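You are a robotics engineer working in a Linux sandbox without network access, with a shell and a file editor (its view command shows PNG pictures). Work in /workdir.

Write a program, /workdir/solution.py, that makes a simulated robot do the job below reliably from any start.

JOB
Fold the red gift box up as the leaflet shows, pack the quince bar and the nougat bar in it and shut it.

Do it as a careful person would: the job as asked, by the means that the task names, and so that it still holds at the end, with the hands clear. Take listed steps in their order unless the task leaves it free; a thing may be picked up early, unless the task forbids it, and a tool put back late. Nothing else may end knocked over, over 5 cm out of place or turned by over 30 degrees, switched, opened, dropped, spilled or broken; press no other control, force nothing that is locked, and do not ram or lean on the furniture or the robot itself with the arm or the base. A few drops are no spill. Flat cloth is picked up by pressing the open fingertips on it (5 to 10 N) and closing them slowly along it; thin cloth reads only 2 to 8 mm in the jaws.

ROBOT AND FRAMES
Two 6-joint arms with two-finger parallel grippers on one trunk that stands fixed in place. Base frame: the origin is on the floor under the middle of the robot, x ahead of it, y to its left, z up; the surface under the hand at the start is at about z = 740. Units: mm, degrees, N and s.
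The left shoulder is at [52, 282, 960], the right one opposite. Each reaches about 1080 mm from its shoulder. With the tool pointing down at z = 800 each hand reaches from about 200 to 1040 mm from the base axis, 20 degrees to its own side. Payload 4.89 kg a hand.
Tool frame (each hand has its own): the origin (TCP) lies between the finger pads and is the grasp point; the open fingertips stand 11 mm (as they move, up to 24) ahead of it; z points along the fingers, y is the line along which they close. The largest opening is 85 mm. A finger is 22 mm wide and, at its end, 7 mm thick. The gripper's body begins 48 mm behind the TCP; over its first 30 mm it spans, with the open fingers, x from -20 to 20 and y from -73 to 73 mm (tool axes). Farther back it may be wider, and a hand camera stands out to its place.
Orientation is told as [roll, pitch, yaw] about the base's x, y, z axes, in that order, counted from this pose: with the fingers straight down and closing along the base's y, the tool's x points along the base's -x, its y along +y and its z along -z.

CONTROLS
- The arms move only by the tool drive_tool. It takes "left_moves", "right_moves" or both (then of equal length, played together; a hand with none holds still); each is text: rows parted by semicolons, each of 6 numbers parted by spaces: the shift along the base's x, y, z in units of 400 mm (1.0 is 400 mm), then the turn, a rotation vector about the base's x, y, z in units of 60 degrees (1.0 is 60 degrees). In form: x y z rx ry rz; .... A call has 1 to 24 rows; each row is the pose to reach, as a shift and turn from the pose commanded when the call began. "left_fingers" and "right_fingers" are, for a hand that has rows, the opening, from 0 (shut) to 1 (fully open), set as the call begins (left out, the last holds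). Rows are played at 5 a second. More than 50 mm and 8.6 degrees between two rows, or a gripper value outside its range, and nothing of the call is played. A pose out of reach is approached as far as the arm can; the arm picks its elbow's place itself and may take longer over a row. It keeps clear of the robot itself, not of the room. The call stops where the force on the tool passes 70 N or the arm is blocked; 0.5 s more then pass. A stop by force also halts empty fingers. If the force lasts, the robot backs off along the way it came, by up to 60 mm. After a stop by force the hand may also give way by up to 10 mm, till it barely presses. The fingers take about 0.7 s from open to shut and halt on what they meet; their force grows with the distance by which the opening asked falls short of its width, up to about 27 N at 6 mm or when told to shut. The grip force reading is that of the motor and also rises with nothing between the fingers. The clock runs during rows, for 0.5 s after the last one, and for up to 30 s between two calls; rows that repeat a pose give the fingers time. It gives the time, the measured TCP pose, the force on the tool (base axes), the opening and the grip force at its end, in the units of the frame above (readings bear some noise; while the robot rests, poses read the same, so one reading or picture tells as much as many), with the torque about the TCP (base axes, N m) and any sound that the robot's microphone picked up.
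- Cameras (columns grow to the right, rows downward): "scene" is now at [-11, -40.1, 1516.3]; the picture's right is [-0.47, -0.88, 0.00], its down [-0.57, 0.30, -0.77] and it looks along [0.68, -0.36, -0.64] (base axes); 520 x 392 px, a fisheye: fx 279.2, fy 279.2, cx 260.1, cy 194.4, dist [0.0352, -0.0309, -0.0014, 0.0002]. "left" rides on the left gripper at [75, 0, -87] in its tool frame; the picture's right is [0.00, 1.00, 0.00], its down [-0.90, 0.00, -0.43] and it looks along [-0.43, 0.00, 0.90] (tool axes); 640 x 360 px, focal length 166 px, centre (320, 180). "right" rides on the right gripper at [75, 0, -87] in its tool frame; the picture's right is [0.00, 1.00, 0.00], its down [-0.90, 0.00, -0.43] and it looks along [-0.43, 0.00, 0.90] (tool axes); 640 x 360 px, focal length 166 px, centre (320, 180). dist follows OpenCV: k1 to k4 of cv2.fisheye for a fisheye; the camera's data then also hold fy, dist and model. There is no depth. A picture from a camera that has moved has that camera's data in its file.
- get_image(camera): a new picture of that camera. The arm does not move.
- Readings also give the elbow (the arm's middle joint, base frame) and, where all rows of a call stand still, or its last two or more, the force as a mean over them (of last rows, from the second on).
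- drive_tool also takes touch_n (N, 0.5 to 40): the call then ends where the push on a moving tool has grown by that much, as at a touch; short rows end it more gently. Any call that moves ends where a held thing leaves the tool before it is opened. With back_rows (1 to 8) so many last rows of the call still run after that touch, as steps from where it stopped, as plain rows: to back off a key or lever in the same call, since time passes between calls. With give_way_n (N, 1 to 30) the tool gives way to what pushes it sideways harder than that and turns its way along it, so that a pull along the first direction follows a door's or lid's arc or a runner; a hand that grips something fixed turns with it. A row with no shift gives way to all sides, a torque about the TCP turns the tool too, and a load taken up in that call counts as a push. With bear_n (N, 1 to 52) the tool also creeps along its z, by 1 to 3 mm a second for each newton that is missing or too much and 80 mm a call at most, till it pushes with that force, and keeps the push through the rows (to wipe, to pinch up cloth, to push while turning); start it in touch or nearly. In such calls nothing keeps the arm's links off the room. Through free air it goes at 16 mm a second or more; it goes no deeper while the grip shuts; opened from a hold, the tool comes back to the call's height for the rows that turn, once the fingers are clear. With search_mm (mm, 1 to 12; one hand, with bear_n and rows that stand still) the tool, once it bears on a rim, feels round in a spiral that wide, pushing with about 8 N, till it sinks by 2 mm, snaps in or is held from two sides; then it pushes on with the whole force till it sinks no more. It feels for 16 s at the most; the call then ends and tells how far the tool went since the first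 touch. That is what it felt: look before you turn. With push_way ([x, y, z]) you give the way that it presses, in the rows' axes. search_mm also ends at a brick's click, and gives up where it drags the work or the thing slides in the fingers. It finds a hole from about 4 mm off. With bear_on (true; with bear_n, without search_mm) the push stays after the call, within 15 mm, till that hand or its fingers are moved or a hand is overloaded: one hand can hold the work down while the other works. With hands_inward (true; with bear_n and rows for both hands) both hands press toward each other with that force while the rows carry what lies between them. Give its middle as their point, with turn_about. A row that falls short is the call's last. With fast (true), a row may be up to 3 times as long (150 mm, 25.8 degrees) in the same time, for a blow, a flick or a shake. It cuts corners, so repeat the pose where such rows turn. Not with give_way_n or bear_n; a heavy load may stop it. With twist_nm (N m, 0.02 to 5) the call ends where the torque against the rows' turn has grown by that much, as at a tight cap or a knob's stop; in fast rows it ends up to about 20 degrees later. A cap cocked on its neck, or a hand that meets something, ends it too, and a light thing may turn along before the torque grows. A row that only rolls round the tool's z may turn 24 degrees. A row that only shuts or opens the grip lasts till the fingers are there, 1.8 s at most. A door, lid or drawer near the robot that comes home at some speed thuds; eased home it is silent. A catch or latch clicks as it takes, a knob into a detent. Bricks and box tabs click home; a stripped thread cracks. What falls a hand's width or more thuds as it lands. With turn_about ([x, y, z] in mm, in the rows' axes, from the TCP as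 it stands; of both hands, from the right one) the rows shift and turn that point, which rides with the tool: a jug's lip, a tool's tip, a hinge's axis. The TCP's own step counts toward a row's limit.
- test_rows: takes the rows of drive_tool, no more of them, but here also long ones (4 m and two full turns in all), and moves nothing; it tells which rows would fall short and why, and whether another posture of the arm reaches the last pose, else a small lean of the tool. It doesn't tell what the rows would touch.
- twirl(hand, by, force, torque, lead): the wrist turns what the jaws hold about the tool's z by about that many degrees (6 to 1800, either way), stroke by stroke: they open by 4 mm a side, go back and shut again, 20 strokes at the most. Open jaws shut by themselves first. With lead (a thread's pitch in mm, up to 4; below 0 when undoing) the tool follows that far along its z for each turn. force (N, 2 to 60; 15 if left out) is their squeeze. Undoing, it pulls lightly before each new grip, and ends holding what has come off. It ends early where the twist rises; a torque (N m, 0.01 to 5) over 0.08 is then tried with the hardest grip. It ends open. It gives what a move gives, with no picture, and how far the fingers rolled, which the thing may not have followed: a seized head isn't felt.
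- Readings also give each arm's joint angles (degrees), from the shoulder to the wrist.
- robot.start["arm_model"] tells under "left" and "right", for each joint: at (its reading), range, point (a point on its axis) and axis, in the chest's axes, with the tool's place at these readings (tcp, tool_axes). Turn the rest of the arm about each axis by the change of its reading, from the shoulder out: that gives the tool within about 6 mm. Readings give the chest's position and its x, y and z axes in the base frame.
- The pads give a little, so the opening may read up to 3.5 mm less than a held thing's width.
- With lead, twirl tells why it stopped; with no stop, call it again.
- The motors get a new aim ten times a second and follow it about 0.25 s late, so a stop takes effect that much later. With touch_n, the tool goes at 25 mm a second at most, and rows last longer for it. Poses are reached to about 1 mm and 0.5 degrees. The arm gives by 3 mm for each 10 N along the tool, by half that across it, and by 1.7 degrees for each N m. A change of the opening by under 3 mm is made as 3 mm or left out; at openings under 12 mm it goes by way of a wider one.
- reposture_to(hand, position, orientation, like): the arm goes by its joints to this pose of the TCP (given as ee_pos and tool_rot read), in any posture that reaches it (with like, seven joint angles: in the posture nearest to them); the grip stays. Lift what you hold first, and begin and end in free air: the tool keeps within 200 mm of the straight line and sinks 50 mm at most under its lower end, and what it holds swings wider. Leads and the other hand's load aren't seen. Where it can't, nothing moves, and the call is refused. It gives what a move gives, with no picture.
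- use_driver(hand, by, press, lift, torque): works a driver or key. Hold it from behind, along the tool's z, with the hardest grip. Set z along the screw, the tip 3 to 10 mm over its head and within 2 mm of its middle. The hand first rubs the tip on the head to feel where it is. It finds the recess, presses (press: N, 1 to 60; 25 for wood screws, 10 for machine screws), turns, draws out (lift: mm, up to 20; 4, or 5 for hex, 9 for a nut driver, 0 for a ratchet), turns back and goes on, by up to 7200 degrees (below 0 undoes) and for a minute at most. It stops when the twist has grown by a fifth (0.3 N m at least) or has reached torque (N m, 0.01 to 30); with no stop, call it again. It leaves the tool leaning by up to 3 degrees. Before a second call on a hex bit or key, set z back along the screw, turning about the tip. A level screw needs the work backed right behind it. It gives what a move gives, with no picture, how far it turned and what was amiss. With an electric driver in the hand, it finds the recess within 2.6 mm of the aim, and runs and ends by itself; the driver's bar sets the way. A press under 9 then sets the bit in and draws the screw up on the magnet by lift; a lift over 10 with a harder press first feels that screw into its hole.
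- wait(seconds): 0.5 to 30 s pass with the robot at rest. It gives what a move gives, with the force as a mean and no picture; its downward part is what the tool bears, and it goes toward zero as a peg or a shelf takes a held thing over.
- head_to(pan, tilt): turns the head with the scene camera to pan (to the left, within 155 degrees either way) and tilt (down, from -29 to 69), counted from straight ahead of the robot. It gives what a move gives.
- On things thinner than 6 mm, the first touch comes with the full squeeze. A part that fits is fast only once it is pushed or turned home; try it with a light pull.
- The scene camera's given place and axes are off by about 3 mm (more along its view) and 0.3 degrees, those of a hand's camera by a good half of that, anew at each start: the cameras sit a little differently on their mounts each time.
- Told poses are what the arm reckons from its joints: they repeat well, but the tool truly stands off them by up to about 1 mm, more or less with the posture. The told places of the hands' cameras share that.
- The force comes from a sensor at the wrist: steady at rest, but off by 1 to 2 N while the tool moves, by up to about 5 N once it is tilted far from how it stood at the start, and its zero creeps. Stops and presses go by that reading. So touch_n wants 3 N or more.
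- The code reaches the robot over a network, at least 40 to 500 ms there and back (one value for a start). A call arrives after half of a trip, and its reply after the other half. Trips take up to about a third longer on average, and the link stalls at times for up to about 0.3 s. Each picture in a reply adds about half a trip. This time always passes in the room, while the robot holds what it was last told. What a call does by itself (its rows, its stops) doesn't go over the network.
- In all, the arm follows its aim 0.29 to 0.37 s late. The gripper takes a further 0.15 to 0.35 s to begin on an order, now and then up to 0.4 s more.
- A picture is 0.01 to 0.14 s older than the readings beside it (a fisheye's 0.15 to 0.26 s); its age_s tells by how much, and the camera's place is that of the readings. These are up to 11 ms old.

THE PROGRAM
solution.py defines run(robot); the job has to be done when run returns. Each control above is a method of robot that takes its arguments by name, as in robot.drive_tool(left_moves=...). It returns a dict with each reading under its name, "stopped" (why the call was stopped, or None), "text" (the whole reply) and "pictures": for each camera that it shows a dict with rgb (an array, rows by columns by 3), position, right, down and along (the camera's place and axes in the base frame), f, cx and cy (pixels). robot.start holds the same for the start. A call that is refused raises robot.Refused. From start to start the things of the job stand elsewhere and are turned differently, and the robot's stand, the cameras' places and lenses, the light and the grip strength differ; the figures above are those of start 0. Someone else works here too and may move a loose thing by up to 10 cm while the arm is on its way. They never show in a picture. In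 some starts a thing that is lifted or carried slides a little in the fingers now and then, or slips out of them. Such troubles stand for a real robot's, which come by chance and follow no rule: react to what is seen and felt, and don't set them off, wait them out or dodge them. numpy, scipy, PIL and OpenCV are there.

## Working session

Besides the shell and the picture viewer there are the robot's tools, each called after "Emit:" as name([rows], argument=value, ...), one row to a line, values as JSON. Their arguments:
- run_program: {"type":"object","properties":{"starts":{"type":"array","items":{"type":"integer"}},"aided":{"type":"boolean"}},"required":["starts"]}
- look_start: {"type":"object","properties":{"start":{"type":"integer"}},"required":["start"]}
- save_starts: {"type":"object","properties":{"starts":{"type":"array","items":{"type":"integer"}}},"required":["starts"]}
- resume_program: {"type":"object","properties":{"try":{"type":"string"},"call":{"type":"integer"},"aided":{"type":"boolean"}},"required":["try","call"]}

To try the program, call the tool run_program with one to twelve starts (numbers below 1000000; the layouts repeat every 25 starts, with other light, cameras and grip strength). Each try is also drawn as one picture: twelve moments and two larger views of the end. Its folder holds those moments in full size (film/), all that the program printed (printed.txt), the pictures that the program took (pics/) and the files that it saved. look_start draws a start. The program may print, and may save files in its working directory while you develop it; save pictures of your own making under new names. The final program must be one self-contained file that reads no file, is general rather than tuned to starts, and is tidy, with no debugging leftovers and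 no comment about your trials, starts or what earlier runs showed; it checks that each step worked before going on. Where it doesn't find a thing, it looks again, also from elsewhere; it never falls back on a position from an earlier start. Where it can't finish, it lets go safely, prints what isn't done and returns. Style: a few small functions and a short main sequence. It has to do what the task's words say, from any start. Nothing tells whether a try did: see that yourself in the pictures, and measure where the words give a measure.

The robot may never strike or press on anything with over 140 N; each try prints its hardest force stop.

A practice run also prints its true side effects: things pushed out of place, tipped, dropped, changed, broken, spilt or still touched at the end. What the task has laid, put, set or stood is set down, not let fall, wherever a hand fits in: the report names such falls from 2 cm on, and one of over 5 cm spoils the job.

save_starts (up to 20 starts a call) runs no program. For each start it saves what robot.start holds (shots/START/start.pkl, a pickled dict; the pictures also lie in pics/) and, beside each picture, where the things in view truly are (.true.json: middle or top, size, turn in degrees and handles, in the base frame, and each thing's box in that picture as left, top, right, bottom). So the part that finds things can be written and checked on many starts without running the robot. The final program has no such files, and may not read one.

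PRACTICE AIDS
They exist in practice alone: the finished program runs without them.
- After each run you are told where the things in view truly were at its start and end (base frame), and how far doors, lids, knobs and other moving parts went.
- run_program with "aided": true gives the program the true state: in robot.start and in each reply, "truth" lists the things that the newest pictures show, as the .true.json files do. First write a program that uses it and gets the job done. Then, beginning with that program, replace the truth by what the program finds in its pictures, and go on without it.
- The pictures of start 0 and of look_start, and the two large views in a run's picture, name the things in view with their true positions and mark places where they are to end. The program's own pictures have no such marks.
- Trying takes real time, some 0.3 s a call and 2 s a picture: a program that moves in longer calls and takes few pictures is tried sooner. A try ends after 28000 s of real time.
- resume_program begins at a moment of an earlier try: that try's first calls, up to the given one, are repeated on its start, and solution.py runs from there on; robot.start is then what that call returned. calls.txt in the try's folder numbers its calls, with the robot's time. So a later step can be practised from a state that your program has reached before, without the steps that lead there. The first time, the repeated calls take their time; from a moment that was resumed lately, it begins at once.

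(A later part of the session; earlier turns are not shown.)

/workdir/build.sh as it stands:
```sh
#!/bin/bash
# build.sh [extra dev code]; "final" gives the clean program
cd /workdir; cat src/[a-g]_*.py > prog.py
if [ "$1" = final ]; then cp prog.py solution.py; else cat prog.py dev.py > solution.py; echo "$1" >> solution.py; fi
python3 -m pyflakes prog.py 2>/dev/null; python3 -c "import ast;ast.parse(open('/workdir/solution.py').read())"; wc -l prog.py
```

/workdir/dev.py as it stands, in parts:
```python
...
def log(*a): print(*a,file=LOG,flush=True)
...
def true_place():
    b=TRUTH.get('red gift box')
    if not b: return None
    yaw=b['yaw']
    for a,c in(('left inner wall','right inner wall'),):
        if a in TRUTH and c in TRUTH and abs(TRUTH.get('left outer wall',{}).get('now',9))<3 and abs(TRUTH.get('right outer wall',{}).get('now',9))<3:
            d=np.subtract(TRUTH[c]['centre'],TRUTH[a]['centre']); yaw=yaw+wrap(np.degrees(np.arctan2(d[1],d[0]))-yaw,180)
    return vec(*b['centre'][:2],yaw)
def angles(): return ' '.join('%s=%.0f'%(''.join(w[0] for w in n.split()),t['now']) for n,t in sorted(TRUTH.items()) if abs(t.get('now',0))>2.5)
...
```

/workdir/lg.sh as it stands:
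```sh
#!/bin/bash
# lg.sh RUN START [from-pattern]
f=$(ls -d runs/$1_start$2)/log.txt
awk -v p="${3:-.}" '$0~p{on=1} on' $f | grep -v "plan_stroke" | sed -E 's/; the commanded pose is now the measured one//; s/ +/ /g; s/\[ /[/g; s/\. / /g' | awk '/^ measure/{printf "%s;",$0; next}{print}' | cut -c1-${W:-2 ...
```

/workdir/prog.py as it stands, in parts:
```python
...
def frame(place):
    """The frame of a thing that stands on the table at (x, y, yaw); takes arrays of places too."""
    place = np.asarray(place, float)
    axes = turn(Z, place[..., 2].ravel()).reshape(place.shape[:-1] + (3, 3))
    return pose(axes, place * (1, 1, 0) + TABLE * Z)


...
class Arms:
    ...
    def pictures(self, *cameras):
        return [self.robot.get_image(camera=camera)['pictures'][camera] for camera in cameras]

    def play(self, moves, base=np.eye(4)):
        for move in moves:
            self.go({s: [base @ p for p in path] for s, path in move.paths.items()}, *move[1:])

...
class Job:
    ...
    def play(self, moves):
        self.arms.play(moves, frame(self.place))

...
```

Emit:
run_program(starts=[0,26,28,29,30,31,32,33], aided=true)

```text
start 0: the program ran to its end; ended at 723 s after 375 calls; force stops 0; side effects: none; picture: runs/031_start0/film.png
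truly, at the start (base frame, mm): red gift box middle [759.0, 97.0, 741.0], turned -157.0 degrees; quince bar middle [460.0, -170.0, 757.0], turned -148.0 degrees; red gift box inside top [761.0, 94.0, 742.0], turned -157.0 degrees; nougat bar middle [501.0, -243.0, 756.0], turned -155.0 degrees; red gift box right front ear middle [622.0, 130.0, 741.0], turned to -0.0 degrees (shut 90.0, open 0.0); red gift box front wall middle [725.0, 176.0, 741.0], turned to 0.0 degrees (shut 90.0, open 0.0); sweets board middle [480.0, -206.0, 744.0], turned -151.0 degrees; red gift box right outer wall middle [648.0, 50.0, 741.0], turned to -0.0 degrees (shut 90.0, open 0.0); red gift box right wall top middle [619.0, 37.0, 741.0], turned to 0.0 degrees (shut 90.0, open 0.0); red gift box right inner wall middle [589.0, 24.0, 741.0], turned to 0.0 degrees (shut 90.0, open 0.0); red gift box left front ear middle [830.0, 220.0, 741.0], turned to -0.0 degrees (shut 90.0, open 0.0); red gift box right lid wing middle [731.0, -102.0, 741.0], turned to 0.0 degrees (shut 90.0, open 0.0); red gift box left outer wall middle [870.0, 145.0, 741.0], turned to -0.0 degrees (shut 90.0, open 0.0); red gift box right back ear middle [689.0, -25.0, 741.0], turned to 0.0 degrees (shut 90.0, open 0.0); red gift box back wall middle [793.0, 18.0, 741.0], turned to -0.0 degrees (shut 90.0, open 0.0); red gift box left wall top middle [900.0, 158.0, 741.0], turned to 0.0 degrees (shut 90.0, open 0.0)
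truly, at the end (base frame, mm): red gift box left wall top middle [691.0, 229.0, 801.0], turned to 91.2 degrees (shut 90.0, open 0.0); red gift box right wall top middle [701.0, 52.0, 801.0], turned to 89.7 degrees (shut 90.0, open 0.0); red gift box left lid wing middle [691.0, 224.0, 776.0], turned to 88.5 degrees (shut 90.0, open 0.0); red gift box right lid wing middle [700.0, 58.0, 776.0], turned to 89.9 degrees (shut 90.0, open 0.0); red gift box left outer wall middle [691.0, 232.0, 771.0], turned to 89.6 degrees (shut 90.0, open 0.0); red gift box left inner wall middle [692.0, 227.0, 771.0], turned to 88.6 degrees (shut 90.0, open 0.0); red gift box right outer wall middle [701.0, 50.0, 771.0], turned to 89.6 degrees (shut 90.0, open 0.0); red gift box right inner wall middle [701.0, 55.0, 772.0], turned to 90.2 degrees (shut 90.0, open 0.0); red gift box lid middle [696.0, 141.0, 799.0], turned to 91.1 degrees (shut 90.0, open 0.0); red gift box front wall middle [640.0, 138.0, 771.0], turned to 89.4 degrees (shut 90.0, open 0.0); sweets board middle [480.0, -206.0, 744.0], turned -151.0 degrees
truly, parts that move: red gift box right front ear turns from 90 (shut) to 0 (open) degrees: -0 at the start, -6.4 to 165.6 on the way, 89.5 at the end; red gift box front wall turns from 90 (shut) to 0 (open) degrees: 0 at the start, -5.5 to 143.6 on the way, 89.4 at the end; red gift box right outer wall turns from 90 (shut) to 0 (open) degrees: -0 at the start, -0 to 90.5 on the way, 89.6 at the end; red gift box right wall top turns from 90 (shut) to 0 (open) degrees: 0 at the start, 0 to 103 on the way, 89.7 at the end; red gift box right inner wall turns from 90 (shut) to 0 (open) degrees: 0 at the start, 0 to 107 on the way, 90.2 at the end; red gift box left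 front ear turns from 90 (shut) to 0 (open) degrees: -0 at the start, -6.4 to 164.8 on the way, 89.5 at the end; red gift box right lid wing turns from 90 (shut) to 0 (open) degrees: 0 at the start, 0 to 172 on the way, 89.9 at the end; red gift box left outer wall turns from 90 (shut) to 0 (open) degrees: -0 at the start, -0 to 90.4 on the way, 89.6 at the end
Trying to pack the quince bar: the quince bar is not in the hand.
Trying to shut the lid: the lid does not stay shut.
The box is folded, packed and shut.

start 26: the program ran to its end; ended at 904 s after 487 calls; force stops 2, the hardest at 94 N; side effects: none; picture: runs/031_start26/film.png
truly, at the start (base frame, mm): red gift box middle [731.0, 124.0, 741.0], turned -25.0 degrees; quince bar middle [484.0, -177.0, 757.0], turned -124.0 degrees; red gift box inside top [733.0, 128.0, 742.0], turned -25.0 degrees; nougat bar middle [551.0, -228.0, 756.0], turned -132.0 degrees; sweets board middle [518.0, -202.0, 744.0], turned -127.0 degrees; red gift box left inner wall middle [563.0, 202.0, 741.0], turned to -0.0 degrees (shut 90.0, open 0.0); red gift box left wall top middle [592.0, 188.0, 741.0], turned to -0.0 degrees (shut 90.0, open 0.0); red gift box left outer wall middle [621.0, 175.0, 741.0], turned to -0.0 degrees (shut 90.0, open 0.0); red gift box left back ear middle [664.0, 248.0, 741.0], turned to 0.0 degrees (shut 90.0, open 0.0); red gift box left front ear middle [593.0, 95.0, 741.0], turned to -0.0 degrees (shut 90.0, open 0.0); red gift box left lid wing middle [708.0, 325.0, 741.0], turned to 0.0 degrees (shut 90.0, open 0.0); red gift box back wall middle [767.0, 202.0, 741.0], turned to -0.0 degrees (shut 90.0, open 0.0); red gift box lid middle [803.0, 279.0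, 741.0], turned to 0.0 degrees (shut 90.0, open 0.0); red gift box front wall middle [695.0, 46.0, 741.0], turned to 0.0 degrees (shut 90.0, open 0.0); red gift box right front ear middle [798.0, 0.0, 741.0], turned to -0.0 degrees (shut 90.0, open 0.0); red gift box tuck flap middle [837.0, 353.0, 741.0], turned to -0.0 degrees (shut 90.0, open 0.0)
truly, at the end (base frame, mm): red gift box middle [733.0, 149.0, 741.0], turned -123.0 degrees; quince bar middle [742.0, 165.0, 751.0], turned -39.0 degrees; red gift box inside top [736.0, 147.0, 742.0], turned -123.0 degrees; nougat bar middle [722.0, 119.0, 750.0], turned -34.0 degrees; red gift box tuck flap middle [681.0, 182.0, 851.0], turned to 55.5 degrees (shut 90.0, open 0.0); red gift box right lid wing middle [684.0, 82.0, 813.0], turned to 91.1 degrees (shut 90.0, open 0.0); red gift box left lid wing middle [774.0, 221.0, 813.0], turned to 88.9 degrees (shut 90.0, open 0.0); red gift box right wall top middle [684.0, 74.0, 801.0], turned to 89.6 degrees (shut 90.0, open 0.0); red gift box left wall top middle [781.0, 223.0, 801.0], turned to 89.4 degrees (shut 90.0, open 0.0); red gift box lid middle [740.0, 144.0, 831.0], turned to 55.7 degrees (shut 90.0, open 0.0); red gift box right outer wall middle [683.0, 72.0, 771.0], turned to 89.6 degrees (shut 90.0, open 0.0); red gift box left outer wall middle [782.0, 225.0, 771.0], turned to 89.6 degrees (shut 90.0, open 0.0); red gift box front wall middle [686.0, 179.0, 771.0], turned to 90.7 degrees (shut 90.0, open 0.0); red gift box back wall middle [779.0, 119.0, 771.0], turned to 91.0 degrees (shut 90.0, open 0.0); sweets board middle [517.0, -202.0, 744.0], turned -127.0 degrees
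truly, parts that move: red gift box left inner wall turns from 90 (shut) to 0 (open) degrees: -0 at the start, -0 to 103.8 on the way, 89.9 at the end; red gift box left wall top turns from 90 (shut) to 0 (open) degrees: -0 at the start, -0 to 102 on the way, 89.4 at the end; red gift box left outer wall turns from 90 (shut) to 0 (open) degrees: -0 at the start, -0 to 90.4 on the way, 89.6 at the end; red gift box left back ear turns from 90 (shut) to 0 (open) degrees: 0 at the start, -8.1 to 162.6 on the way, 89.5 at the end; red gift box left front ear turns from 90 (shut) to 0 (open) degrees: -0 at the start, -11.1 to 164 on the way, 89.5 at the end; red gift box left lid wing turns from 90 (shut) to 0 (open) degrees: 0 at the start, 0 to 172 on the way, 88.9 at the end; red gift box back wall turns from 90 (shut) to 0 (open) degrees: -0 at the start, -1.5 to 146.3 on the way, 91 at the end; red gift box lid turns from 90 (shut) to 0 (open) degrees: 0 at the start, -2.8 to 87.7 on the way, 55.7 at the end
Trying to raise the back wall: a pose was out of reach.
Trying to raise the back wall: stopped in row 3 (right hand): the force on the tool passed its limit at 93 N (the readings are from after the stop); the commanded pose is now the measured one.
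Trying to raise the back wall: stopped in row 10 (left hand): the force on the tool passed its limit at 94 N (the readings are from after the stop); the commanded pose is now the measured one.
Trying to shut the lid: the lid does not stay shut.
Trying to shut the lid: the lid does not stay shut.
Trying to shut the lid: the lid does not stay shut.
Trying to shut the lid: the lid does not stay shut.
Trying to shut the lid: the lid does not stay shut.
Not done: shut the lid

start 28: the program ran to its end; ended at 569 s after 283 calls; force stops 1, the hardest at 71 N; side effects: none; picture: runs/031_start28/film.png
truly, at the start (base frame, mm): red gift box middle [691.0, 93.0, 741.0], turned -160.0 degrees; quince bar middle [472.0, -175.0, 757.0], turned 49.0 degrees; red gift box inside top [693.0, 90.0, 742.0], turned -160.0 degrees; nougat bar middle [412.0, -116.0, 756.0], turned 42.0 degrees; sweets board middle [442.0, -146.0, 744.0], turned 46.0 degrees; red gift box front wall middle [662.0, 174.0, 741.0], turned to 0.0 degrees (shut 90.0, open 0.0); red gift box left front ear middle [768.0, 212.0, 741.0], turned to -0.0 degrees (shut 90.0, open 0.0); red gift box right lid wing middle [653.0, -105.0, 741.0], turned to 0.0 degrees (shut 90.0, open 0.0); red gift box right front ear middle [556.0, 133.0, 741.0], turned to -0.0 degrees (shut 90.0, open 0.0); red gift box right back ear middle [615.0, -25.0, 741.0], turned to 0.0 degrees (shut 90.0, open 0.0); red gift box right inner wall middle [518.0, 29.0, 741.0], turned to 0.0 degrees (shut 90.0, open 0.0); red gift box left outer wall middle [805.0, 136.0, 741.0], turned to -0.0 degrees (shut 90.0, open 0.0); red gift box right wall top middle [548.0, 40.0, 741.0], turned to 0.0 degrees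 (shut 90.0, open 0.0); red gift box right outer wall middle [578.0, 51.0, 741.0], turned to -0.0 degrees (shut 90.0, open 0.0); red gift box left wall top middle [835.0, 147.0, 741.0], turned to 0.0 degrees (shut 90.0, open 0.0); red gift box lid middle [751.0, -67.0, 741.0], turned to 0.0 degrees (shut 90.0, open 0.0)
truly, at the end (base frame, mm): red gift box middle [633.0, -21.0, 748.0], turned -94.0 degrees; quince bar middle [467.0, -179.0, 757.0], turned 46.0 degrees; red gift box inside top [637.0, -21.0, 748.0], turned -94.0 degrees; nougat bar middle [409.0, -118.0, 756.0], turned 39.0 degrees; red gift box front wall middle [577.0, -18.0, 782.0], turned to 85.0 degrees (shut 90.0, open 0.0); red gift box left front ear middle [608.0, 70.0, 783.0], turned to 87.0 degrees (shut 90.0, open 0.0); red gift box right front ear middle [595.0, -109.0, 778.0], turned to 87.8 degrees (shut 90.0, open 0.0); red gift box right outer wall middle [624.0, -142.0, 745.0], turned to 1.7 degrees (shut 90.0, open 0.0); red gift box left outer wall middle [641.0, 99.0, 748.0], turned to -6.6 degrees (shut 90.0, open 0.0); red gift box left back ear middle [723.0, 61.0, 771.0], turned to 87.7 degrees (shut 90.0, open 0.0); red gift box right back ear middle [710.0, -118.0, 766.0], turned to 85.4 degrees (shut 90.0, open 0.0); red gift box back wall middle [718.0, -27.0, 744.0], turned to 4.8 degrees (shut 90.0, open 0.0); red gift box left inner wall middle [646.0, 150.0, 771.0], turned to 36.5 degrees (shut 90.0, open 0.0); red gift box left wall top middle [643.0, 131.0, 746.0], turned to 24.9 degrees (shut 90.0, open 0.0); red gift box right inner wall middle [620.0, -206.0, 746.0], turned to 0.7 degrees (shut 90.0, open 0.0); sweets board middle [438.0, -149.0, 744.0], turned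 43.0 degrees
truly, parts that move: red gift box front wall turns from 90 (shut) to 0 (open) degrees: 0 at the start, -7.5 to 146.1 on the way, 85 at the end; red gift box left front ear turns from 90 (shut) to 0 (open) degrees: -0 at the start, -11 to 172 on the way, 87 at the end; red gift box right lid wing turns from 90 (shut) to 0 (open) degrees: 0 at the start, 0 to 0 on the way, 0 at the end; red gift box right front ear turns from 90 (shut) to 0 (open) degrees: -0 at the start, -11 to 164.1 on the way, 87.8 at the end; red gift box right back ear turns from 90 (shut) to 0 (open) degrees: 0 at the start, -18.2 to 163.1 on the way, 85.4 at the end; red gift box right inner wall turns from 90 (shut) to 0 (open) degrees: 0 at the start, 0 to 1.2 on the way, 0.7 at the end; red gift box left outer wall turns from 90 (shut) to 0 (open) degrees: -0 at the start, -37.9 to 1.9 on the way, -6.6 at the end; red gift box right wall top turns from 90 (shut) to 0 (open) degrees: 0 at the start, 0 to 1.2 on the way, 0.7 at the end
Trying to fold the left ears in: stopped in row 15 (left hand): the force on the tool passed its limit at 71 N (the readings are from after the stop); the commanded pose is now the measured one.
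Trying to lock the left side wall: the tabs of a side wall did not click home.
Trying to lock the left side wall: the tabs of a side wall did not click home.
Trying to lock the left side wall: the tabs of a side wall did not click home.
Trying to lock the left side wall: the box did not follow the hand.
Trying to lock the left side wall: the box did not follow the hand.
Not done: lock the left side wall, lock the right side wall, place the box for packing, pack the quince bar, pack the nougat bar, fold the tuck flap, fold the left wing, fold the right wing, shut the lid

start 29: the program ran to its end; ended at 188 s after 92 calls; force stops 0; side effects: none; picture: runs/031_start29/film.png
truly, at the start (base frame, mm): red gift box middle [801.0, 239.0, 741.0], turned -172.0 degrees; quince bar middle [627.0, -59.0, 757.0], turned 77.0 degrees; red gift box inside top [801.0, 235.0, 742.0], turned -172.0 degrees; nougat bar middle [546.0, -36.0, 756.0], turned 70.0 degrees; sweets board middle [587.0, -48.0, 744.0], turned 74.0 degrees; red gift box right lid wing middle [719.0, 54.0, 741.0], turned to 0.0 degrees (shut 90.0, open 0.0); red gift box tuck flap middle [834.0, -12.0, 741.0], turned to -0.0 degrees (shut 90.0, open 0.0); red gift box right back ear middle [700.0, 140.0, 741.0], turned to 0.0 degrees (shut 90.0, open 0.0); red gift box lid middle [823.0, 69.0, 741.0], turned to -0.0 degrees (shut 90.0, open 0.0); red gift box right inner wall middle [617.0, 214.0, 741.0], turned to 0.0 degrees (shut 90.0, open 0.0); red gift box right front ear middle [677.0, 307.0, 741.0], turned to -0.0 degrees (shut 90.0, open 0.0); red gift box right wall top middle [649.0, 218.0, 741.0], turned to 0.0 degrees (shut 90.0, open 0.0); red gift box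 back wall middle [812.0, 153.0, 741.0], turned to -0.0 degrees (shut 90.0, open 0.0); red gift box right outer wall middle [681.0, 223.0, 741.0], turned to -0.0 degrees (shut 90.0, open 0.0); red gift box left lid wing middle [928.0, 82.0, 741.0], turned to 0.0 degrees (shut 90.0, open 0.0); gift box leaflet middle [1035.0, -153.0, 873.0], turned -148.0 degrees
truly, at the end (base frame, mm): red gift box middle [735.0, 303.0, 741.0], turned -134.0 degrees; quince bar middle [627.0, -59.0, 757.0], turned 77.0 degrees; red gift box inside top [738.0, 300.0, 742.0], turned -134.0 degrees; nougat bar middle [546.0, -36.0, 756.0], turned 70.0 degrees; red gift box front wall middle [674.0, 363.0, 740.0], turned to -1.6 degrees (shut 90.0, open 0.0); red gift box right front ear middle [596.0, 281.0, 740.0], turned to 0.0 degrees (shut 90.0, open 0.0); red gift box right outer wall middle [651.0, 217.0, 741.0], turned to 0.5 degrees (shut 90.0, open 0.0); red gift box left front ear middle [754.0, 443.0, 740.0], turned to 0.0 degrees (shut 90.0, open 0.0); red gift box back wall middle [788.0, 252.0, 765.0], turned to 54.2 degrees (shut 90.0, open 0.0); red gift box lid middle [823.0, 217.0, 834.0], turned to 0.2 degrees (shut 90.0, open 0.0); red gift box right wall top middle [628.0, 194.0, 742.0], turned to -0.0 degrees (shut 90.0, open 0.0); red gift box right lid wing middle [750.0, 141.0, 835.0], turned to 0.0 degrees (shut 90.0, open 0.0); red gift box right back ear middle [708.0, 172.0, 764.0], turned to 0.0 degrees (shut 90.0, open 0.0); red gift box left outer wall middle [820.0, 390.0, 741.0], turned to 0.3 degrees (shut 90.0, open 0.0); red gift box right inner wall middle [606.0, 171.0, 742.0], turned to -0.0 degrees (shut 90.0, open 0.0); red gift box tuck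 flap middle [857.0, 184.0, 901.0], turned to -0.0 degrees (shut 90.0, open 0.0)
truly, parts that move: red gift box right lid wing turns from 90 (shut) to 0 (open) degrees: 0 at the start, 0 to 0 on the way, 0 at the end; red gift box tuck flap turns from 90 (shut) to 0 (open) degrees: -0 at the start, -0 to -0 on the way, -0 at the end; red gift box right back ear turns from 90 (shut) to 0 (open) degrees: 0 at the start, 0 to 0 on the way, 0 at the end; red gift box lid turns from 90 (shut) to 0 (open) degrees: -0 at the start, -0.1 to 0.5 on the way, 0.2 at the end; red gift box right inner wall turns from 90 (shut) to 0 (open) degrees: 0 at the start, 0 to 0 on the way, -0 at the end; red gift box right front ear turns from 90 (shut) to 0 (open) degrees: -0 at the start, -0 to -0 on the way, 0 at the end; red gift box right wall top turns from 90 (shut) to 0 (open) degrees: 0 at the start, 0 to 0 on the way, -0 at the end; red gift box back wall turns from 90 (shut) to 0 (open) degrees: -0 at the start, -1.3 to 105.2 on the way, 54.2 at the end
Trying to crease the back wall: a pose was out of reach.
Trying to crease the back wall: a pose was out of reach.
Trying to crease the back wall: a pose was out of reach.
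Trying to crease the back wall: a pose was out of reach.
Trying to crease the back wall: a pose was out of reach.
Not done: crease the back wall, crease the front wall, fold the right ears in, fold the left ears in, lock the left side wall, lock the right side wall, place the box for packing, pack the quince bar, pack the nougat bar, fold the tuck flap, fold the left wing, fold the right wing, shut the lid

start 30: the program ran to its end; ended at 727 s after 391 calls; force stops 0; side effects: none; picture: runs/031_start30/film.png
truly, at the start (base frame, mm): red gift box middle [775.0, 216.0, 741.0], turned -46.0 degrees; quince bar middle [749.0, -221.0, 757.0], turned -17.0 degrees; red gift box inside top [778.0, 219.0, 742.0], turned -46.0 degrees; nougat bar middle [778.0, -142.0, 756.0], turned -24.0 degrees; red gift box left inner wall middle [647.0, 349.0, 741.0], turned to 0.0 degrees (shut 90.0, open 0.0); red gift box left wall top middle [669.0, 326.0, 741.0], turned to 0.0 degrees (shut 90.0, open 0.0); red gift box left front ear middle [636.0, 239.0, 741.0], turned to -0.0 degrees (shut 90.0, open 0.0); sweets board middle [763.0, -181.0, 744.0], turned -20.0 degrees; red gift box left outer wall middle [691.0, 303.0, 741.0], turned to -0.0 degrees (shut 90.0, open 0.0); red gift box left back ear middle [757.0, 356.0, 741.0], turned to 0.0 degrees (shut 90.0, open 0.0); red gift box front wall middle [714.0, 157.0, 741.0], turned to 0.0 degrees (shut 90.0, open 0.0); red gift box left lid wing middle [826.0, 412.0, 741.0], turned to 0.0 degrees (shut 90.0, open 0.0); red gift box back wall middle [837.0, 276.0, 741.0], turned to -0.0 degrees (shut 90.0, open 0.0); red gift box right front ear middle [793.0, 76.0, 741.0], turned to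 -0.0 degrees (shut 90.0, open 0.0); red gift box lid middle [898.0, 335.0, 741.0], turned to 0.0 degrees (shut 90.0, open 0.0)
truly, at the end (base frame, mm): red gift box right wall top middle [683.0, 79.0, 801.0], turned to 89.5 degrees (shut 90.0, open 0.0); red gift box left wall top middle [718.0, 253.0, 801.0], turned to 89.4 degrees (shut 90.0, open 0.0); red gift box right lid wing middle [683.0, 86.0, 776.0], turned to 91.2 degrees (shut 90.0, open 0.0); red gift box left lid wing middle [716.0, 248.0, 776.0], turned to 88.4 degrees (shut 90.0, open 0.0); red gift box right outer wall middle [682.0, 77.0, 771.0], turned to 89.6 degrees (shut 90.0, open 0.0); red gift box right inner wall middle [683.0, 82.0, 772.0], turned to 90.5 degrees (shut 90.0, open 0.0); red gift box left outer wall middle [719.0, 255.0, 771.0], turned to 89.6 degrees (shut 90.0, open 0.0); red gift box left inner wall middle [718.0, 251.0, 772.0], turned to 90.5 degrees (shut 90.0, open 0.0); red gift box lid middle [700.0, 166.0, 799.0], turned to 90.9 degrees (shut 90.0, open 0.0); red gift box front wall middle [645.0, 177.0, 771.0], turned to 89.2 degrees (shut 90.0, open 0.0); sweets board middle [763.0, -181.0, 744.0], turned -20.0 degrees
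truly, parts that move: red gift box left inner wall turns from 90 (shut) to 0 (open) degrees: 0 at the start, 0 to 101.9 on the way, 90.5 at the end; red gift box left wall top turns from 90 (shut) to 0 (open) degrees: 0 at the start, 0 to 102.4 on the way, 89.4 at the end; red gift box left front ear turns from 90 (shut) to 0 (open) degrees: -0 at the start, -6 to 164 on the way, 89.5 at the end; red gift box left outer wall turns from 90 (shut) to 0 (open) degrees: -0 at the start, -0 to 90.4 on the way, 89.6 at the end; red gift box left back ear turns from 90 (shut) to 0 (open) degrees: 0 at the start, -8.9 to 160.4 on the way, 89.5 at the end; red gift box front wall turns from 90 (shut) to 0 (open) degrees: 0 at the start, -5.8 to 142.8 on the way, 89.2 at the end; red gift box left lid wing turns from 90 (shut) to 0 (open) degrees: 0 at the start, 0 to 172 on the way, 88.4 at the end; red gift box back wall turns from 90 (shut) to 0 (open) degrees: -0 at the start, -1.3 to 146.7 on the way, 91.2 at the end
Trying to raise the back wall: the blank does not follow the fingers.
The box is folded, packed and shut.

start 31: the program ran to its end; ended at 1462 s after 739 calls; force stops 1, the hardest at 70 N; side effects: none; picture: runs/031_start31/film.png
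truly, at the start (base frame, mm): red gift box middle [681.0, -30.0, 741.0], turned -64.0 degrees; quince bar middle [499.0, -326.0, 757.0], turned -95.0 degrees; red gift box inside top [684.0, -28.0, 742.0], turned -64.0 degrees; nougat bar middle [582.0, -338.0, 756.0], turned -102.0 degrees; sweets board middle [540.0, -332.0, 744.0], turned -98.0 degrees; red gift box right front ear middle [655.0, -169.0, 741.0], turned to -0.0 degrees (shut 90.0, open 0.0); red gift box left front ear middle [555.0, 35.0, 741.0], turned to -0.0 degrees (shut 90.0, open 0.0); red gift box left outer wall middle [628.0, 79.0, 741.0], turned to -0.0 degrees (shut 90.0, open 0.0); red gift box left wall top middle [613.0, 108.0, 741.0], turned to -0.0 degrees (shut 90.0, open 0.0); red gift box left inner wall middle [599.0, 136.0, 741.0], turned to -0.0 degrees (shut 90.0, open 0.0); red gift box right inner wall middle [762.0, -196.0, 741.0], turned to 0.0 degrees (shut 90.0, open 0.0); red gift box front wall middle [604.0, -68.0, 741.0], turned to 0.0 degrees (shut 90.0, open 0.0); red gift box right wall top middle [748.0, -168.0, 741.0], turned to 0.0 degrees (shut 90.0, open 0.0); red gift box left back ear middle [707.0, 109.0, 741.0], turned to 0.0 degrees (shut 90.0, open 0.0); red gift box right outer wall middle [734.0, -139.0, 741.0], turned to -0.0 degrees (shut 90.0, open 0.0); red gift box back wall middle [758.0, 8.0, 741.0], turned to -0.0 degrees (shut 90.0, open 0.0)
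truly, at the end (base frame, mm): red gift box right wall top middle [609.0, -94.0, 801.0], turned to 89.0 degrees (shut 90.0, open 0.0); red gift box left wall top middle [649.0, 79.0, 801.0], turned to 89.5 degrees (shut 90.0, open 0.0); red gift box right lid wing middle [610.0, -87.0, 776.0], turned to 91.8 degrees (shut 90.0, open 0.0); red gift box left lid wing middle [648.0, 73.0, 776.0], turned to 88.7 degrees (shut 90.0, open 0.0); red gift box right outer wall middle [609.0, -96.0, 771.0], turned to 89.6 degrees (shut 90.0, open 0.0); red gift box right inner wall middle [610.0, -91.0, 772.0], turned to 90.3 degrees (shut 90.0, open 0.0); red gift box left outer wall middle [650.0, 81.0, 771.0], turned to 89.6 degrees (shut 90.0, open 0.0); red gift box left inner wall middle [649.0, 76.0, 772.0], turned to 90.1 degrees (shut 90.0, open 0.0); red gift box lid middle [629.0, -8.0, 799.0], turned to 91.1 degrees (shut 90.0, open 0.0); red gift box front wall middle [574.0, 5.0, 771.0], turned to 89.4 degrees (shut 90.0, open 0.0); sweets board middle [540.0, -332.0, 744.0], turned -98.0 degrees
truly, parts that move: red gift box right front ear turns from 90 (shut) to 0 (open) degrees: -0 at the start, -6.9 to 163.1 on the way, 89.5 at the end; red gift box left front ear turns from 90 (shut) to 0 (open) degrees: -0 at the start, -6.8 to 165.6 on the way, 89.5 at the end; red gift box left outer wall turns from 90 (shut) to 0 (open) degrees: -0 at the start, -0 to 90.4 on the way, 89.6 at the end; red gift box left wall top turns from 90 (shut) to 0 (open) degrees: -0 at the start, -0 to 103 on the way, 89.5 at the end; red gift box left inner wall turns from 90 (shut) to 0 (open) degrees: -0 at the start, -0 to 109.3 on the way, 90.1 at the end; red gift box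 right inner wall turns from 90 (shut) to 0 (open) degrees: 0 at the start, 0 to 108 on the way, 90.3 at the end; red gift box front wall turns from 90 (shut) to 0 (open) degrees: 0 at the start, -5.7 to 144 on the way, 89.4 at the end; red gift box right wall top turns from 90 (shut) to 0 (open) degrees: 0 at the start, 0 to 103.1 on the way, 89 at the end
Trying to raise the back wall: the blank does not follow the fingers.
Trying to raise the back wall: the blank does not follow the fingers.
Trying to raise the back wall: the blank does not follow the fingers.
Trying to lock the left side wall: the tabs of a side wall did not click home.
Trying to lock the right side wall: stopped in row 8 (left hand): the force on the tool passed its limit at 70 N (the readings are from after the stop); the commanded pose is now the measured one.
Trying to shut the lid: the lid does not stay shut.
The box is folded, packed and shut.

start 32: the program ran to its end; ended at 676 s after 386 calls; force stops 0; side effects: none; picture: runs/031_start32/film.png
truly, at the start (base frame, mm): red gift box middle [769.0, 100.0, 741.0], turned -149.0 degrees; quince bar middle [694.0, -275.0, 757.0], turned 41.0 degrees; red gift box inside top [771.0, 97.0, 742.0], turned -149.0 degrees; nougat bar middle [642.0, -209.0, 756.0], turned 34.0 degrees; sweets board middle [668.0, -242.0, 744.0], turned 38.0 degrees; red gift box right lid wing middle [768.0, -102.0, 741.0], turned to 0.0 degrees (shut 90.0, open 0.0); red gift box front wall middle [724.0, 174.0, 741.0], turned to 0.0 degrees (shut 90.0, open 0.0); red gift box left front ear middle [822.0, 231.0, 741.0], turned to -0.0 degrees (shut 90.0, open 0.0); red gift box right front ear middle [628.0, 114.0, 741.0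], turned to -0.0 degrees (shut 90.0, open 0.0); red gift box tuck flap middle [900.0, -116.0, 741.0], turned to -0.0 degrees (shut 90.0, open 0.0); red gift box right back ear middle [716.0, -30.0, 741.0], turned to 0.0 degrees (shut 90.0, open 0.0); red gift box lid middle [857.0, -46.0, 741.0], turned to 0.0 degrees (shut 90.0, open 0.0); red gift box left outer wall middle [872.0, 163.0, 741.0], turned to -0.0 degrees (shut 90.0, open 0.0); red gift box left wall top middle [900.0, 180.0, 741.0], turned to 0.0 degrees (shut 90.0, open 0.0); red gift box right outer wall middle [665.0, 38.0, 741.0], turned to -0.0 degrees (shut 90.0, open 0.0); red gift box right inner wall middle [610.0, 4.0, 741.0], turned to 0.0 degrees (shut 90.0, open 0.0)
truly, at the end (base frame, mm): red gift box left wall top middle [722.0, 186.0, 801.0], turned to 89.4 degrees (shut 90.0, open 0.0); red gift box right wall top middle [748.0, 10.0, 801.0], turned to 90.6 degrees (shut 90.0, open 0.0); red gift box left lid wing middle [722.0, 180.0, 776.0], turned to 89.0 degrees (shut 90.0, open 0.0); red gift box right lid wing middle [746.0, 16.0, 776.0], turned to 90.1 degrees (shut 90.0, open 0.0); red gift box left outer wall middle [722.0, 188.0, 771.0], turned to 89.6 degrees (shut 90.0, open 0.0); red gift box left inner wall middle [722.0, 183.0, 772.0], turned to 89.9 degrees (shut 90.0, open 0.0); red gift box right outer wall middle [748.0, 8.0, 771.0], turned to 89.6 degrees (shut 90.0, open 0.0); red gift box right inner wall middle [747.0, 13.0, 771.0], turned to 88.7 degrees (shut 90.0, open 0.0); red gift box lid middle [735.0, 98.0, 799.0], turned to 90.9 degrees (shut 90.0, open 0.0); red gift box front wall middle [679.0, 90.0, 771.0], turned to 89.2 degrees (shut 90.0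, open 0.0); sweets board middle [668.0, -242.0, 744.0], turned 38.0 degrees
truly, parts that move: red gift box right lid wing turns from 90 (shut) to 0 (open) degrees: 0 at the start, 0 to 172 on the way, 90.1 at the end; red gift box front wall turns from 90 (shut) to 0 (open) degrees: 0 at the start, -8 to 145.1 on the way, 89.2 at the end; red gift box left front ear turns from 90 (shut) to 0 (open) degrees: -0 at the start, -8.8 to 166 on the way, 89.5 at the end; red gift box right front ear turns from 90 (shut) to 0 (open) degrees: -0 at the start, -8.8 to 163.5 on the way, 89.5 at the end; red gift box tuck flap turns from 90 (shut) to 0 (open) degrees: -0 at the start, -0.3 to 117.8 on the way, 88.7 at the end; red gift box right back ear turns from 90 (shut) to 0 (open) degrees: 0 at the start, -21.9 to 163 on the way, 89.5 at the end; red gift box lid turns from 90 (shut) to 0 (open) degrees: 0 at the start, -3.5 to 90.9 on the way, 90.9 at the end; red gift box left outer wall turns from 90 (shut) to 0 (open) degrees: -0 at the start, -0 to 90.4 on the way, 89.6 at the end
Trying to lock the right side wall: the tabs of a side wall did not click home.
Trying to lock the right side wall: the tabs of a side wall did not click home.
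The box is folded, packed and shut.

start 33: the program ran to its end; ended at 789 s after 441 calls; force stops 0; side effects: none; picture: runs/031_start33/film.png
truly, at the start (base frame, mm): red gift box middle [692.0, 79.0, 741.0], turned -53.0 degrees; quince bar middle [536.0, -91.0, 757.0], turned 37.0 degrees; red gift box inside top [696.0, 82.0, 742.0], turned -53.0 degrees; nougat bar middle [489.0, -21.0, 756.0], turned 30.0 degrees; red gift box left lid wing middle [768.0, 267.0, 741.0], turned to 0.0 degrees (shut 90.0, open 0.0); red gift box left back ear middle [693.0, 221.0, 741.0], turned to 0.0 degrees (shut 90.0, open 0.0); red gift box left inner wall middle [582.0, 228.0, 741.0], turned to -0.0 degrees (shut 90.0, open 0.0); red gift box left wall top middle [601.0, 202.0, 741.0], turned to -0.0 degrees (shut 90.0, open 0.0); red gift box left outer wall middle [620.0, 176.0, 741.0], turned to -0.0 degrees (shut 90.0, open 0.0); red gift box right front ear middle [692.0, -62.0, 741.0], turned to -0.0 degrees (shut 90.0, open 0.0); red gift box lid middle [830.0, 181.0, 741.0], turned to 0.0 degrees (shut 90.0, open 0.0); red gift box back wall middle [762.0, 131.0, 741.0], turned to -0.0 degrees (shut 90.0, open 0.0); red gift box tuck flap middle [895.0, 230.0, 741.0], turned to -0.0 degrees (shut 90.0, open 0.0); sweets board middle [512.0, -56.0, 744.0], turned 34.0 degrees; red gift box right inner wall middle [803.0, -69.0, 741.0], turned to 0.0 degrees (shut 90.0, open 0.0); red gift box right wall top middle [784.0, -44.0, 741.0], turned to 0.0 degrees (shut 90.0, open 0.0)
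truly, at the end (base frame, mm): red gift box middle [723.0, 203.0, 741.0], turned -102.0 degrees; quince bar middle [735.0, 226.0, 751.0], turned -13.0 degrees; red gift box inside top [727.0, 203.0, 742.0], turned -102.0 degrees; nougat bar middle [723.0, 170.0, 750.0], turned -12.0 degrees; red gift box tuck flap middle [662.0, 217.0, 868.0], turned to 20.7 degrees (shut 90.0, open 0.0); red gift box left lid wing middle [737.0, 285.0, 814.0], turned to 89.0 degrees (shut 90.0, open 0.0); red gift box right lid wing middle [701.0, 124.0, 814.0], turned to 90.7 degrees (shut 90.0, open 0.0); red gift box left wall top middle [742.0, 290.0, 801.0], turned to 89.1 degrees (shut 90.0, open 0.0); red gift box right wall top middle [704.0, 117.0, 801.0], turned to 88.7 degrees (shut 90.0, open 0.0); red gift box lid middle [732.0, 201.0, 832.0], turned to 55.0 degrees (shut 90.0, open 0.0); red gift box left outer wall middle [743.0, 292.0, 771.0], turned to 89.6 degrees (shut 90.0, open 0.0); red gift box right outer wall middle [704.0, 115.0, 771.0], turned to 89.6 degrees (shut 90.0, open 0.0); red gift box left inner wall middle [742.0, 287.0, 772.0], turned to 90.2 degrees (shut 90.0, open 0.0); red gift box right inner wall middle [705.0, 120.0, 772.0], turned to 90.6 degrees (shut 90.0, open 0.0); red gift box front wall middle [669.0, 215.0, 771.0], turned to 90.8 degrees (shut 90.0, open 0.0); sweets board middle [512.0, -56.0, 744.0], turned 34.0 degrees
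truly, parts that move: red gift box left lid wing turns from 90 (shut) to 0 (open) degrees: 0 at the start, 0 to 172 on the way, 89 at the end; red gift box left back ear turns from 90 (shut) to 0 (open) degrees: 0 at the start, -7.8 to 163.5 on the way, 89.5 at the end; red gift box left inner wall turns from 90 (shut) to 0 (open) degrees: -0 at the start, -0 to 107.6 on the way, 90.2 at the end; red gift box left wall top turns from 90 (shut) to 0 (open) degrees: -0 at the start, -0 to 97.8 on the way, 89.1 at the end; red gift box left outer wall turns from 90 (shut) to 0 (open) degrees: -0 at the start, -0 to 90.4 on the way, 89.6 at the end; red gift box right front ear turns from 90 (shut) to 0 (open) degrees: -0 at the start, -11.7 to 165.9 on the way, 89.5 at the end; red gift box lid turns from 90 (shut) to 0 (open) degrees: 0 at the start, -4.9 to 88.1 on the way, 55 at the end; red gift box back wall turns from 90 (shut) to 0 (open) degrees: -0 at the start, -1.5 to 146.2 on the way, 91.2 at the end
Trying to shut the lid: the lid does not stay shut.
Trying to shut the lid: the lid does not stay shut.
Trying to shut the lid: the lid does not stay shut.
Trying to shut the lid: the lid does not stay shut.
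Trying to shut the lid: the lid does not stay shut.
Not done: shut the lid
```

```bash
cd /workdir
for s in 0 26 33 31; do echo == $s; W=170 ./lg.sh 031 $s '^#14' | head -14; done
```

```text
== 0
#14 shut the lid call 322
 t632 at [714 131 -88.] moved 4 q0.37 err [-0.1 1 0.5] bw=89 fw=90 liw=89 llw=86 low=90 lwt=91 riw=90 rlw=90 row=90 rwt=90 tf=59
 measure ('lid', -2); >> 646.6 stopped in row 2 (right hand): the held thing left the tool
 >> 650.0 stopped in row 3 (left hand): the held thing left the tool
 >> 669.1 stopped in row 4 (left hand): the held thing left the tool
 t677 at [697 136 -87.] moved 18 q0.28 err [0.8 1.3 0 ] bw=90 fw=90 liw=89 llw=88 low=90 lwt=91 l=43 riw=90 rlw=90 row=90 rwt=90 tf=82
 measure ('lid', 44);TROUBLE Trouble('the lid does not stay shut') call 350
#14 shut the lid call 352
 t684 at [697 137 -87.] moved 1 q0.41 err [-0.3 1.5 -0 ] 
 measure ('lid', 44); t721 at [698 140 -87.] moved 3 q0.38 err [1.3 1.5 0.4] bw=91 fw=89 liw=89 llw=88 low=90 lwt=91 l=91 riw=90 rlw=90 row=90 rwt=90 tf=88
 measure ('lid', 88);
== 26
#14 shut the lid call 354
 t686 at [699 154 -106.] moved 7 q0.39 err [-0.6 5.1 0.1] bw=89 fw=90 liw=90 llw=86 low=90 lwt=90 riw=89 rlw=91 row=90 rwt=91 tf=59
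 measure ('lid', -2); >> 705.5 stopped in row 3 (right hand): the held thing left the tool
 >> 710.4 stopped in row 9 (left hand): the held thing left the tool
 t726 at [697 158 -107.] moved 5 q0.29 err [0.2 3 -0.8] bw=91 fw=91 liw=90 llw=88 low=90 lwt=90 l=54 rlw=91 row=90 rwt=90 tf=56
 measure ('lid', 54);TROUBLE Trouble('the lid does not stay shut') call 381
#14 shut the lid call 383
 t733 at [697 158 -107.] moved 0 q0.36 err [0.1 2.9 -0.7] bw=91 fw=91 llw=88 low=90 lwt=90 l=54 rlw=91 row=90 rwt=90 tf=56
 measure ('lid', 54); >> 750.0 stopped in row 4 (right hand): the held thing left the tool
 >> 753.0 stopped in row 4 (left hand): the held thing left the tool
 t771 at [708 156 -111.] moved 16 q0.29 err [-0.1 4.4 -0.6] bw=91 fw=91 llw=89 low=90 lwt=89 l=56 rlw=91 row=90 rwt=90 tf=56
 measure ('lid', 56);TROUBLE Trouble('the lid does not stay shut') call 408
#14 shut the lid call 410
 t778 at [707 156 -110.] moved 2 q0.32 err [-0.5 3.3 -0.2] 
== 33
#14 shut the lid call 312
 t579 at [719 193 -106.] moved 6 q0.38 err [-0.9 2.4 -0.3] bw=90 fw=90 liw=90 llw=86 low=90 lwt=90 riw=90 rlw=91 row=90 rwt=90 tf=59
 measure ('lid', -4); >> 596.5 stopped in row 3 (right hand): the held thing left the tool
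 >> 603.9 stopped in row 4 (left hand): the held thing left the tool
 t618 at [725 201 -102.] moved 15 q0.29 err [-0.2 1.8 -0.4] bw=91 fw=90 liw=90 llw=89 low=90 lwt=89 l=54 riw=91 rlw=91 row=90 rwt=89 tf=20
 measure ('lid', 54);TROUBLE Trouble('the lid does not stay shut') call 339
#14 shut the lid call 341
 t624 at [725 201 -102.] moved 0 q0.34 err [0 1.5 -0.4] 
 measure ('lid', 52); t660 at [725 201 -102.] moved 1 q0.29 err [-0.2 2 -0.4] bw=91 fw=91 liw=90 llw=89 low=90 lwt=89 l=55 riw=91 rlw=91 row=90 rwt=89 tf=21
 measure ('lid', 54);TROUBLE Trouble('the lid does not stay shut') call 364
#14 shut the lid call 366
 t667 at [725 201 -103.] moved 1 q0.35 err [-0.2 1.6 -0.5] 
 measure ('lid', 54); t703 at [725 201 -102.] moved 2 q0.28 err [-0.5 1.8 0.1] 
 measure ('lid', 54);TROUBLE Trouble('the lid does not stay shut') call 389
== 31
#14 shut the lid call 685
 t1367 at [640 -13 -99.] moved 3 q0.34 err [-2.7 0.3 0 ] bw=89 fw=90 liw=90 llw=86 low=90 lwt=90 riw=90 rlw=92 row=90 rwt=90 tf=59
 measure ('lid', -4); >> 1381.7 stopped in row 2 (right hand): the held thing left the tool
 >> 1396.2 stopped in row 8 (left hand): the held thing left the tool
 >> 1404.6 stopped in row 4 (left hand): the held thing left the tool
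 t1412 at [629 -6 -104.] moved 19 q0.33 err [-2.4 -0.3 -0.7] bw=90 fw=90 liw=90 llw=88 low=90 lwt=90 l=48 riw=90 rlw=92 row=90 rwt=89 tf=86
 measure ('lid', 46);TROUBLE Trouble('the lid does not stay shut') call 713
#14 shut the lid call 715
 t1420 at [629 -6 -103.] moved 3 q0.41 err [-1.7 -0.2 0.4] 
 measure ('lid', 46); >> 1456.1 stopped in row 3 (right hand): the held thing left the tool
 t1460 at [631 -5 -103.] moved 3 q0.41 err [-3.1 0.9 -0.4] bw=91 fw=89 liw=90 llw=89 low=90 lwt=90 l=91 riw=90 rlw=92 row=90 rwt=89 tf=88
 measure ('lid', 84);
```

```bash
cd /workdir && sed -n '323,352p' runs/031_start0/calls.txt | cut -c1-110; ls runs/031_start0 runs/031_start0/film | head -50 | tr '\n' ' '; ls runs/031_start0/pics | tail -22 | tr '\n' ' '; cat mont.py; cat geo.py | head -60; cat q3.py
```

```text
323 628.6 s drive_tool
324 631.0 s drive_tool
325 632.7 s drive_tool
326 632.9 s get_image
327 633.1 s get_image
328 633.5 s get_image
329 637.2 s drive_tool
330 639.5 s drive_tool
331 642.7 s drive_tool
332 644.6 s drive_tool
333 646.6 s drive_tool
334 648.3 s drive_tool
335 650.0 s drive_tool
336 651.1 s drive_tool
337 653.0 s drive_tool
338 655.0 s drive_tool
339 656.8 s drive_tool
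340 659.9 s drive_tool
341 664.7 s drive_tool
342 667.3 s drive_tool
343 669.1 s drive_tool
344 670.1 s drive_tool
345 673.1 s drive_tool
346 675.6 s drive_tool
347 677.9 s drive_tool
348 678.0 s get_image
349 678.3 s get_image
350 678.6 s get_image
351 681.8 s drive_tool
352 683.5 s drive_tool
runs/031_start0: calls.txt film film.png log.txt looks.pkl pics printed.txt solution.py state_0.pkl state_1.pkl state_10.pkl state_11.pkl state_12.pkl state_13.pkl state_14.pkl state_2.pkl state_3.pkl state_4.pkl state_5.pkl state_6.pkl state_7.pkl state_8.pkl state_9.pkl  runs/031_start0/film: 00_0s.png 01_55s.png 02_113s.png 03_171s.png 04_239s.png 05_308s.png 06_392s.png 07_474s.png 08_533s.png 09_598s.png 10_679s.png 11_723s.png 361_right.json 361_right.png 362_scene.json 362_scene.png 383_left.json 383_left.png 384_right.json 384_right.png 385_scene.json 385_scene.png 389_left.json 389_left.png 390_right.json 390_right.png 391_scene.json 391_scene.png 409_left.json 409_left.png 410_right.json 410_right.png 411_scene.json 411_scene.png import sys,glob,cv2,numpy as np
# usage: mont.py run pattern cols scale [x0 x1 y0 y1] 
run=sorted(glob.glob(f'runs/{sys.argv[1]}*'))[-1]; fs=sorted(glob.glob(f'{run}/pics/{sys.argv[2]}.png'))
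fs=[f for f in fs if '/000_' not in f]
cols=int(sys.argv[3]); sc=float(sys.argv[4]); ims=[]
if len(sys.argv)>9: fs=eval('fs['+sys.argv[9]+']')
for f in fs:
    im=cv2.imread(f)
    if len(sys.argv)>8: x0,x1,y0,y1=map(int,sys.argv[5:9]); im=im[y0:y1,x0:x1]
    im=cv2.resize(im,None,fx=sc,fy=sc,interpolation=cv2.INTER_CUBIC); cv2.putText(im,f.split('/')[-1][:-4],(3,14),0,.5,(255,255,0),1); ims.append(im)
H=max(i.shape[0] for i in ims);W=max(i.shape[1] for i in ims)
ims=[cv2.copyMakeBorder(i,0,H-i.shape[0],0,W-i.shape[1],0) for i in ims]
while len(ims)%cols: ims.append(ims[0]*0)
cv2.imwrite('v/a.png',np.vstack([np.hstack(ims[i:i+cols]) for i in range(0,len(ims),cols)]))
# offline clearance checker, box frame (z=0 table)
import numpy as np, cv2
from scipy.spatial import cKDTree
from lib1 import *
def fill(poly,h=2.5):
    poly=np.array(poly,float); lo,hi=poly.min(0),poly.max(0)
    g=np.stack(np.meshgrid(np.arange(lo[0],hi[0],h*2),np.arange(lo[1],hi[1],h*2)),-1).reshape(-1,2)
    g=g[[cv2.pointPolygonTest(poly.astype(np.float32),tuple(map(float,p)),False)>0 for p in g]]
    e=[a+(b-a)*np.linspace(0,1,int(np.linalg.norm(b-a)/h)+2)[:,None] for a,b in zip(poly,np.roll(poly,-1,0))]
    P=np.vstack([g.reshape(-1,2)]+e); return np.c_[P,np.full(len(P),.9)]
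rect=lambda a,b,c,d:[(a,c),(b,c),(b,d),(a,d)]
EAR=[(88.3,58.5),(138,59.5),(140,61),(140,98.5),(116,112.3),(88.3,114)]
WING=[(82.5,119),(95,121.5),(106,129),(116,139),(125,150),(134.5,165),(134.5,202.5),(82.5,220.5)]
PAN={'base':(None,None,None,rect(-90.5,90.5,-56,56)),'fw':('base',(0,-56),-X,rect(-88.3,88.3,-116,-56)),'bw':('base',(0,56),X,rect(-88.3,88.3,56,116)),
 'lid':('bw',(0,116),X,rect(-82.5,82.5,116,225.5)),'tuck':('lid',(0,225.5),X,[(-78.5,225.5),(78.5,225.5),(78.5,257),(72,273),(57,279.5),(-57,279.5),(-72,273),(-78.5,257)])}
for s,n in((1,'R'),(-1,'L')):
    m=lambda p,sy=1:np.array(p)*[s,sy]
    PAN.update({'fe'+n:('fw',(s*88.3,0),-s*Y,m(EAR,-1)),'be'+n:('bw',(s*88.3,0),-s*Y,m(EAR)),'w'+n:('lid',(s*82.5,0),-s*Y,m(WING)),
     'ow'+n:('base',(s*90.5,0),-s*Y,m(rect(90.5,150.7,-56,56))),'wt'+n:('ow'+n,(s*150.7,0),-s*Y,m(rect(150.7,155.5,-54,54))),'iw'+n:('wt'+n,(s*155.5,0),-s*Y,m([(155.5,-53.5),(215,-50.5),(215,50.5),(155.5,53.5)]))})
PTS={k:fill(v[3]) for k,v in PAN.items()}
def place(k,P,A):
    while PAN[k][0]:
        par,o,ax,_=PAN[k]; o=V(*o,.9); P=o+(P-o)@rv(ax,A.get(k,0)).T; k=par
    return P
def panels(A): return {k:place(k,P,A) for k,P in PTS.items()}
_G={}
def gripper(w):
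    """surface points in the tool frame, labels"""
    if w in _G: return _G[w]
    t=tip(w); out=[]; lab=[]
    def slab(x0,x1,y0,y1,z,name,cap=False):
        P=fill(rect(x0,x1,y0,y1),2 if name[0]=='f' else 4)
        if not cap: P=P[(np.minimum(abs(P[:,0]-x0),abs(P[:,0]-x1))<.1)|(np.minimum(abs(P[:,1]-y0),abs(P[:,1]-y1))<.1)]
        P[:,2]=z; out.append(P); lab.extend([name]*len(P))
    for z in np.arange(t,-76,-2.):
        d=t-z; c=63+10*min(w/40,1)
        yo=np.interp(d,[0,3,6,38,46,t+65-30*w/85,t+70,t+80],[w/2+7,w/2+7,w/2+12,w/2+13,w/2+22,c,c,45+28*w/85])
        yi=w/2 if d<38 else np.interp(z,[-55,t-38],[0,w/2]); hx=np.interp(d,[39,44,60],[11,15,19])
        for g in(1,-1): slab(-hx,hx,*sorted((g*yi,g*yo)),z,('f' if d<40 else 'k')+'+-'[g<0],d==0)
    slab(-19,19,-22,22,-48,'palm',True)
    for z in np.arange(-76,-250,-4.):
        a=np.linspace(0,6.28,40); r=37.5 if z<-96 else 30
        out.append(np.c_[r*np.cos(a),42*np.sin(a),0*a+z]); lab+=['body']*40
        if -120<z<-80: slab(30,97,-22,22,z,'cam',z>-86)
        if -127<z<-80: slab(-56,-20,-25,25,z,'block',z>-86)
    _G[w]=np.vstack(out),np.array(lab); return _G[w]
def clear(pose,w,A,skip=(),limit=12,extra={}):
    G,lab=gripper(w); W=pose[0]-V(0,0,740)+G@pose[1].T; T=cKDTree(W); res=[]
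    for k,P in {**panels(A),**extra}.items():
        if k in skip: continue
        d,i=T.query(P,distance_upper_bound=limit); j=d.argmin()
        if d[j]<limit: res.append('%s:%s %.0f'%(k,lab[i[j]],d[j]))
    j=W[:,2].argmin()
    if W[j,2]<limit: res.append('table:%s %.0f'%(lab[j],W[j,2]))
    return ', '.join(res)
def pushed(pose,w,A,k,lo=-30,hi=179,gap=2.):
    """largest angle of flap k that still touches the gripper (searching down from hi), contact point"""
    G,lab=gripper(w); W=pose[0]-V(0,0,740)+G@pose[1].T; T=cKDTree(W)
    for a in np.arange(hi,lo,-1.):
        P=place(k,PTS[k],{**A,k:a}); d,i=T.query(P,distance_upper_bound=gap); j=d.argmin()
from chk import *
for yaw in (-135,-91):
  for a in (50,56,62,70,80,90,110,148):
    T=behind_back(a,yaw); print(yaw,a,geo.clear((T[:3,3]+740*Z,T[:3,:3]),0,{'bw':a},(),12))
A={'bw':89,'fw':90,**{k+n:90 for k in('be','fe') for n in 'RL'}}
S={**A,'owR':50,'wtR':42,'iwR':68}; U={**A,'owR':90,'wtR':42,'iwR':68}; K={**A,'owR':90,'wtR':85,'iwR':95}
trace(catch_side(1),[S,U,U],[0,2,3],{-1:on_wall(-1)},limit=12)
trace([*leave_side(1),*press_side(1,0,10),home(1)],K,[1,2,5],{-1:on_wall(-1),1:at_side(1,88.5,11,0)},limit=12)
```

```bash
cd /workdir && cat >> dev.py <<'EOF'
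def filmed(job,moves,*cams):
    for m in moves:
        job.play([m]); job.arms.pictures(*cams); t=true_place()
        log('   F',None if t is None else ((t-job.place)@frame(job.place)[:3,:3]),angles_new())
def angles_new():
    a=angles().split(); old=STATE.get('v2',[]); STATE['v2']=a; return ' '.join(x for x in a if x not in old)
EOF
./build.sh "
VERBOSE=True
def run(robot):
    job=resumed(robot,'031_start0',13); job.release(); job.measure('lid',94)
    filmed(job,shut_lid(LEFT),'right','scene')
"
```

```text
1204 prog.py
```

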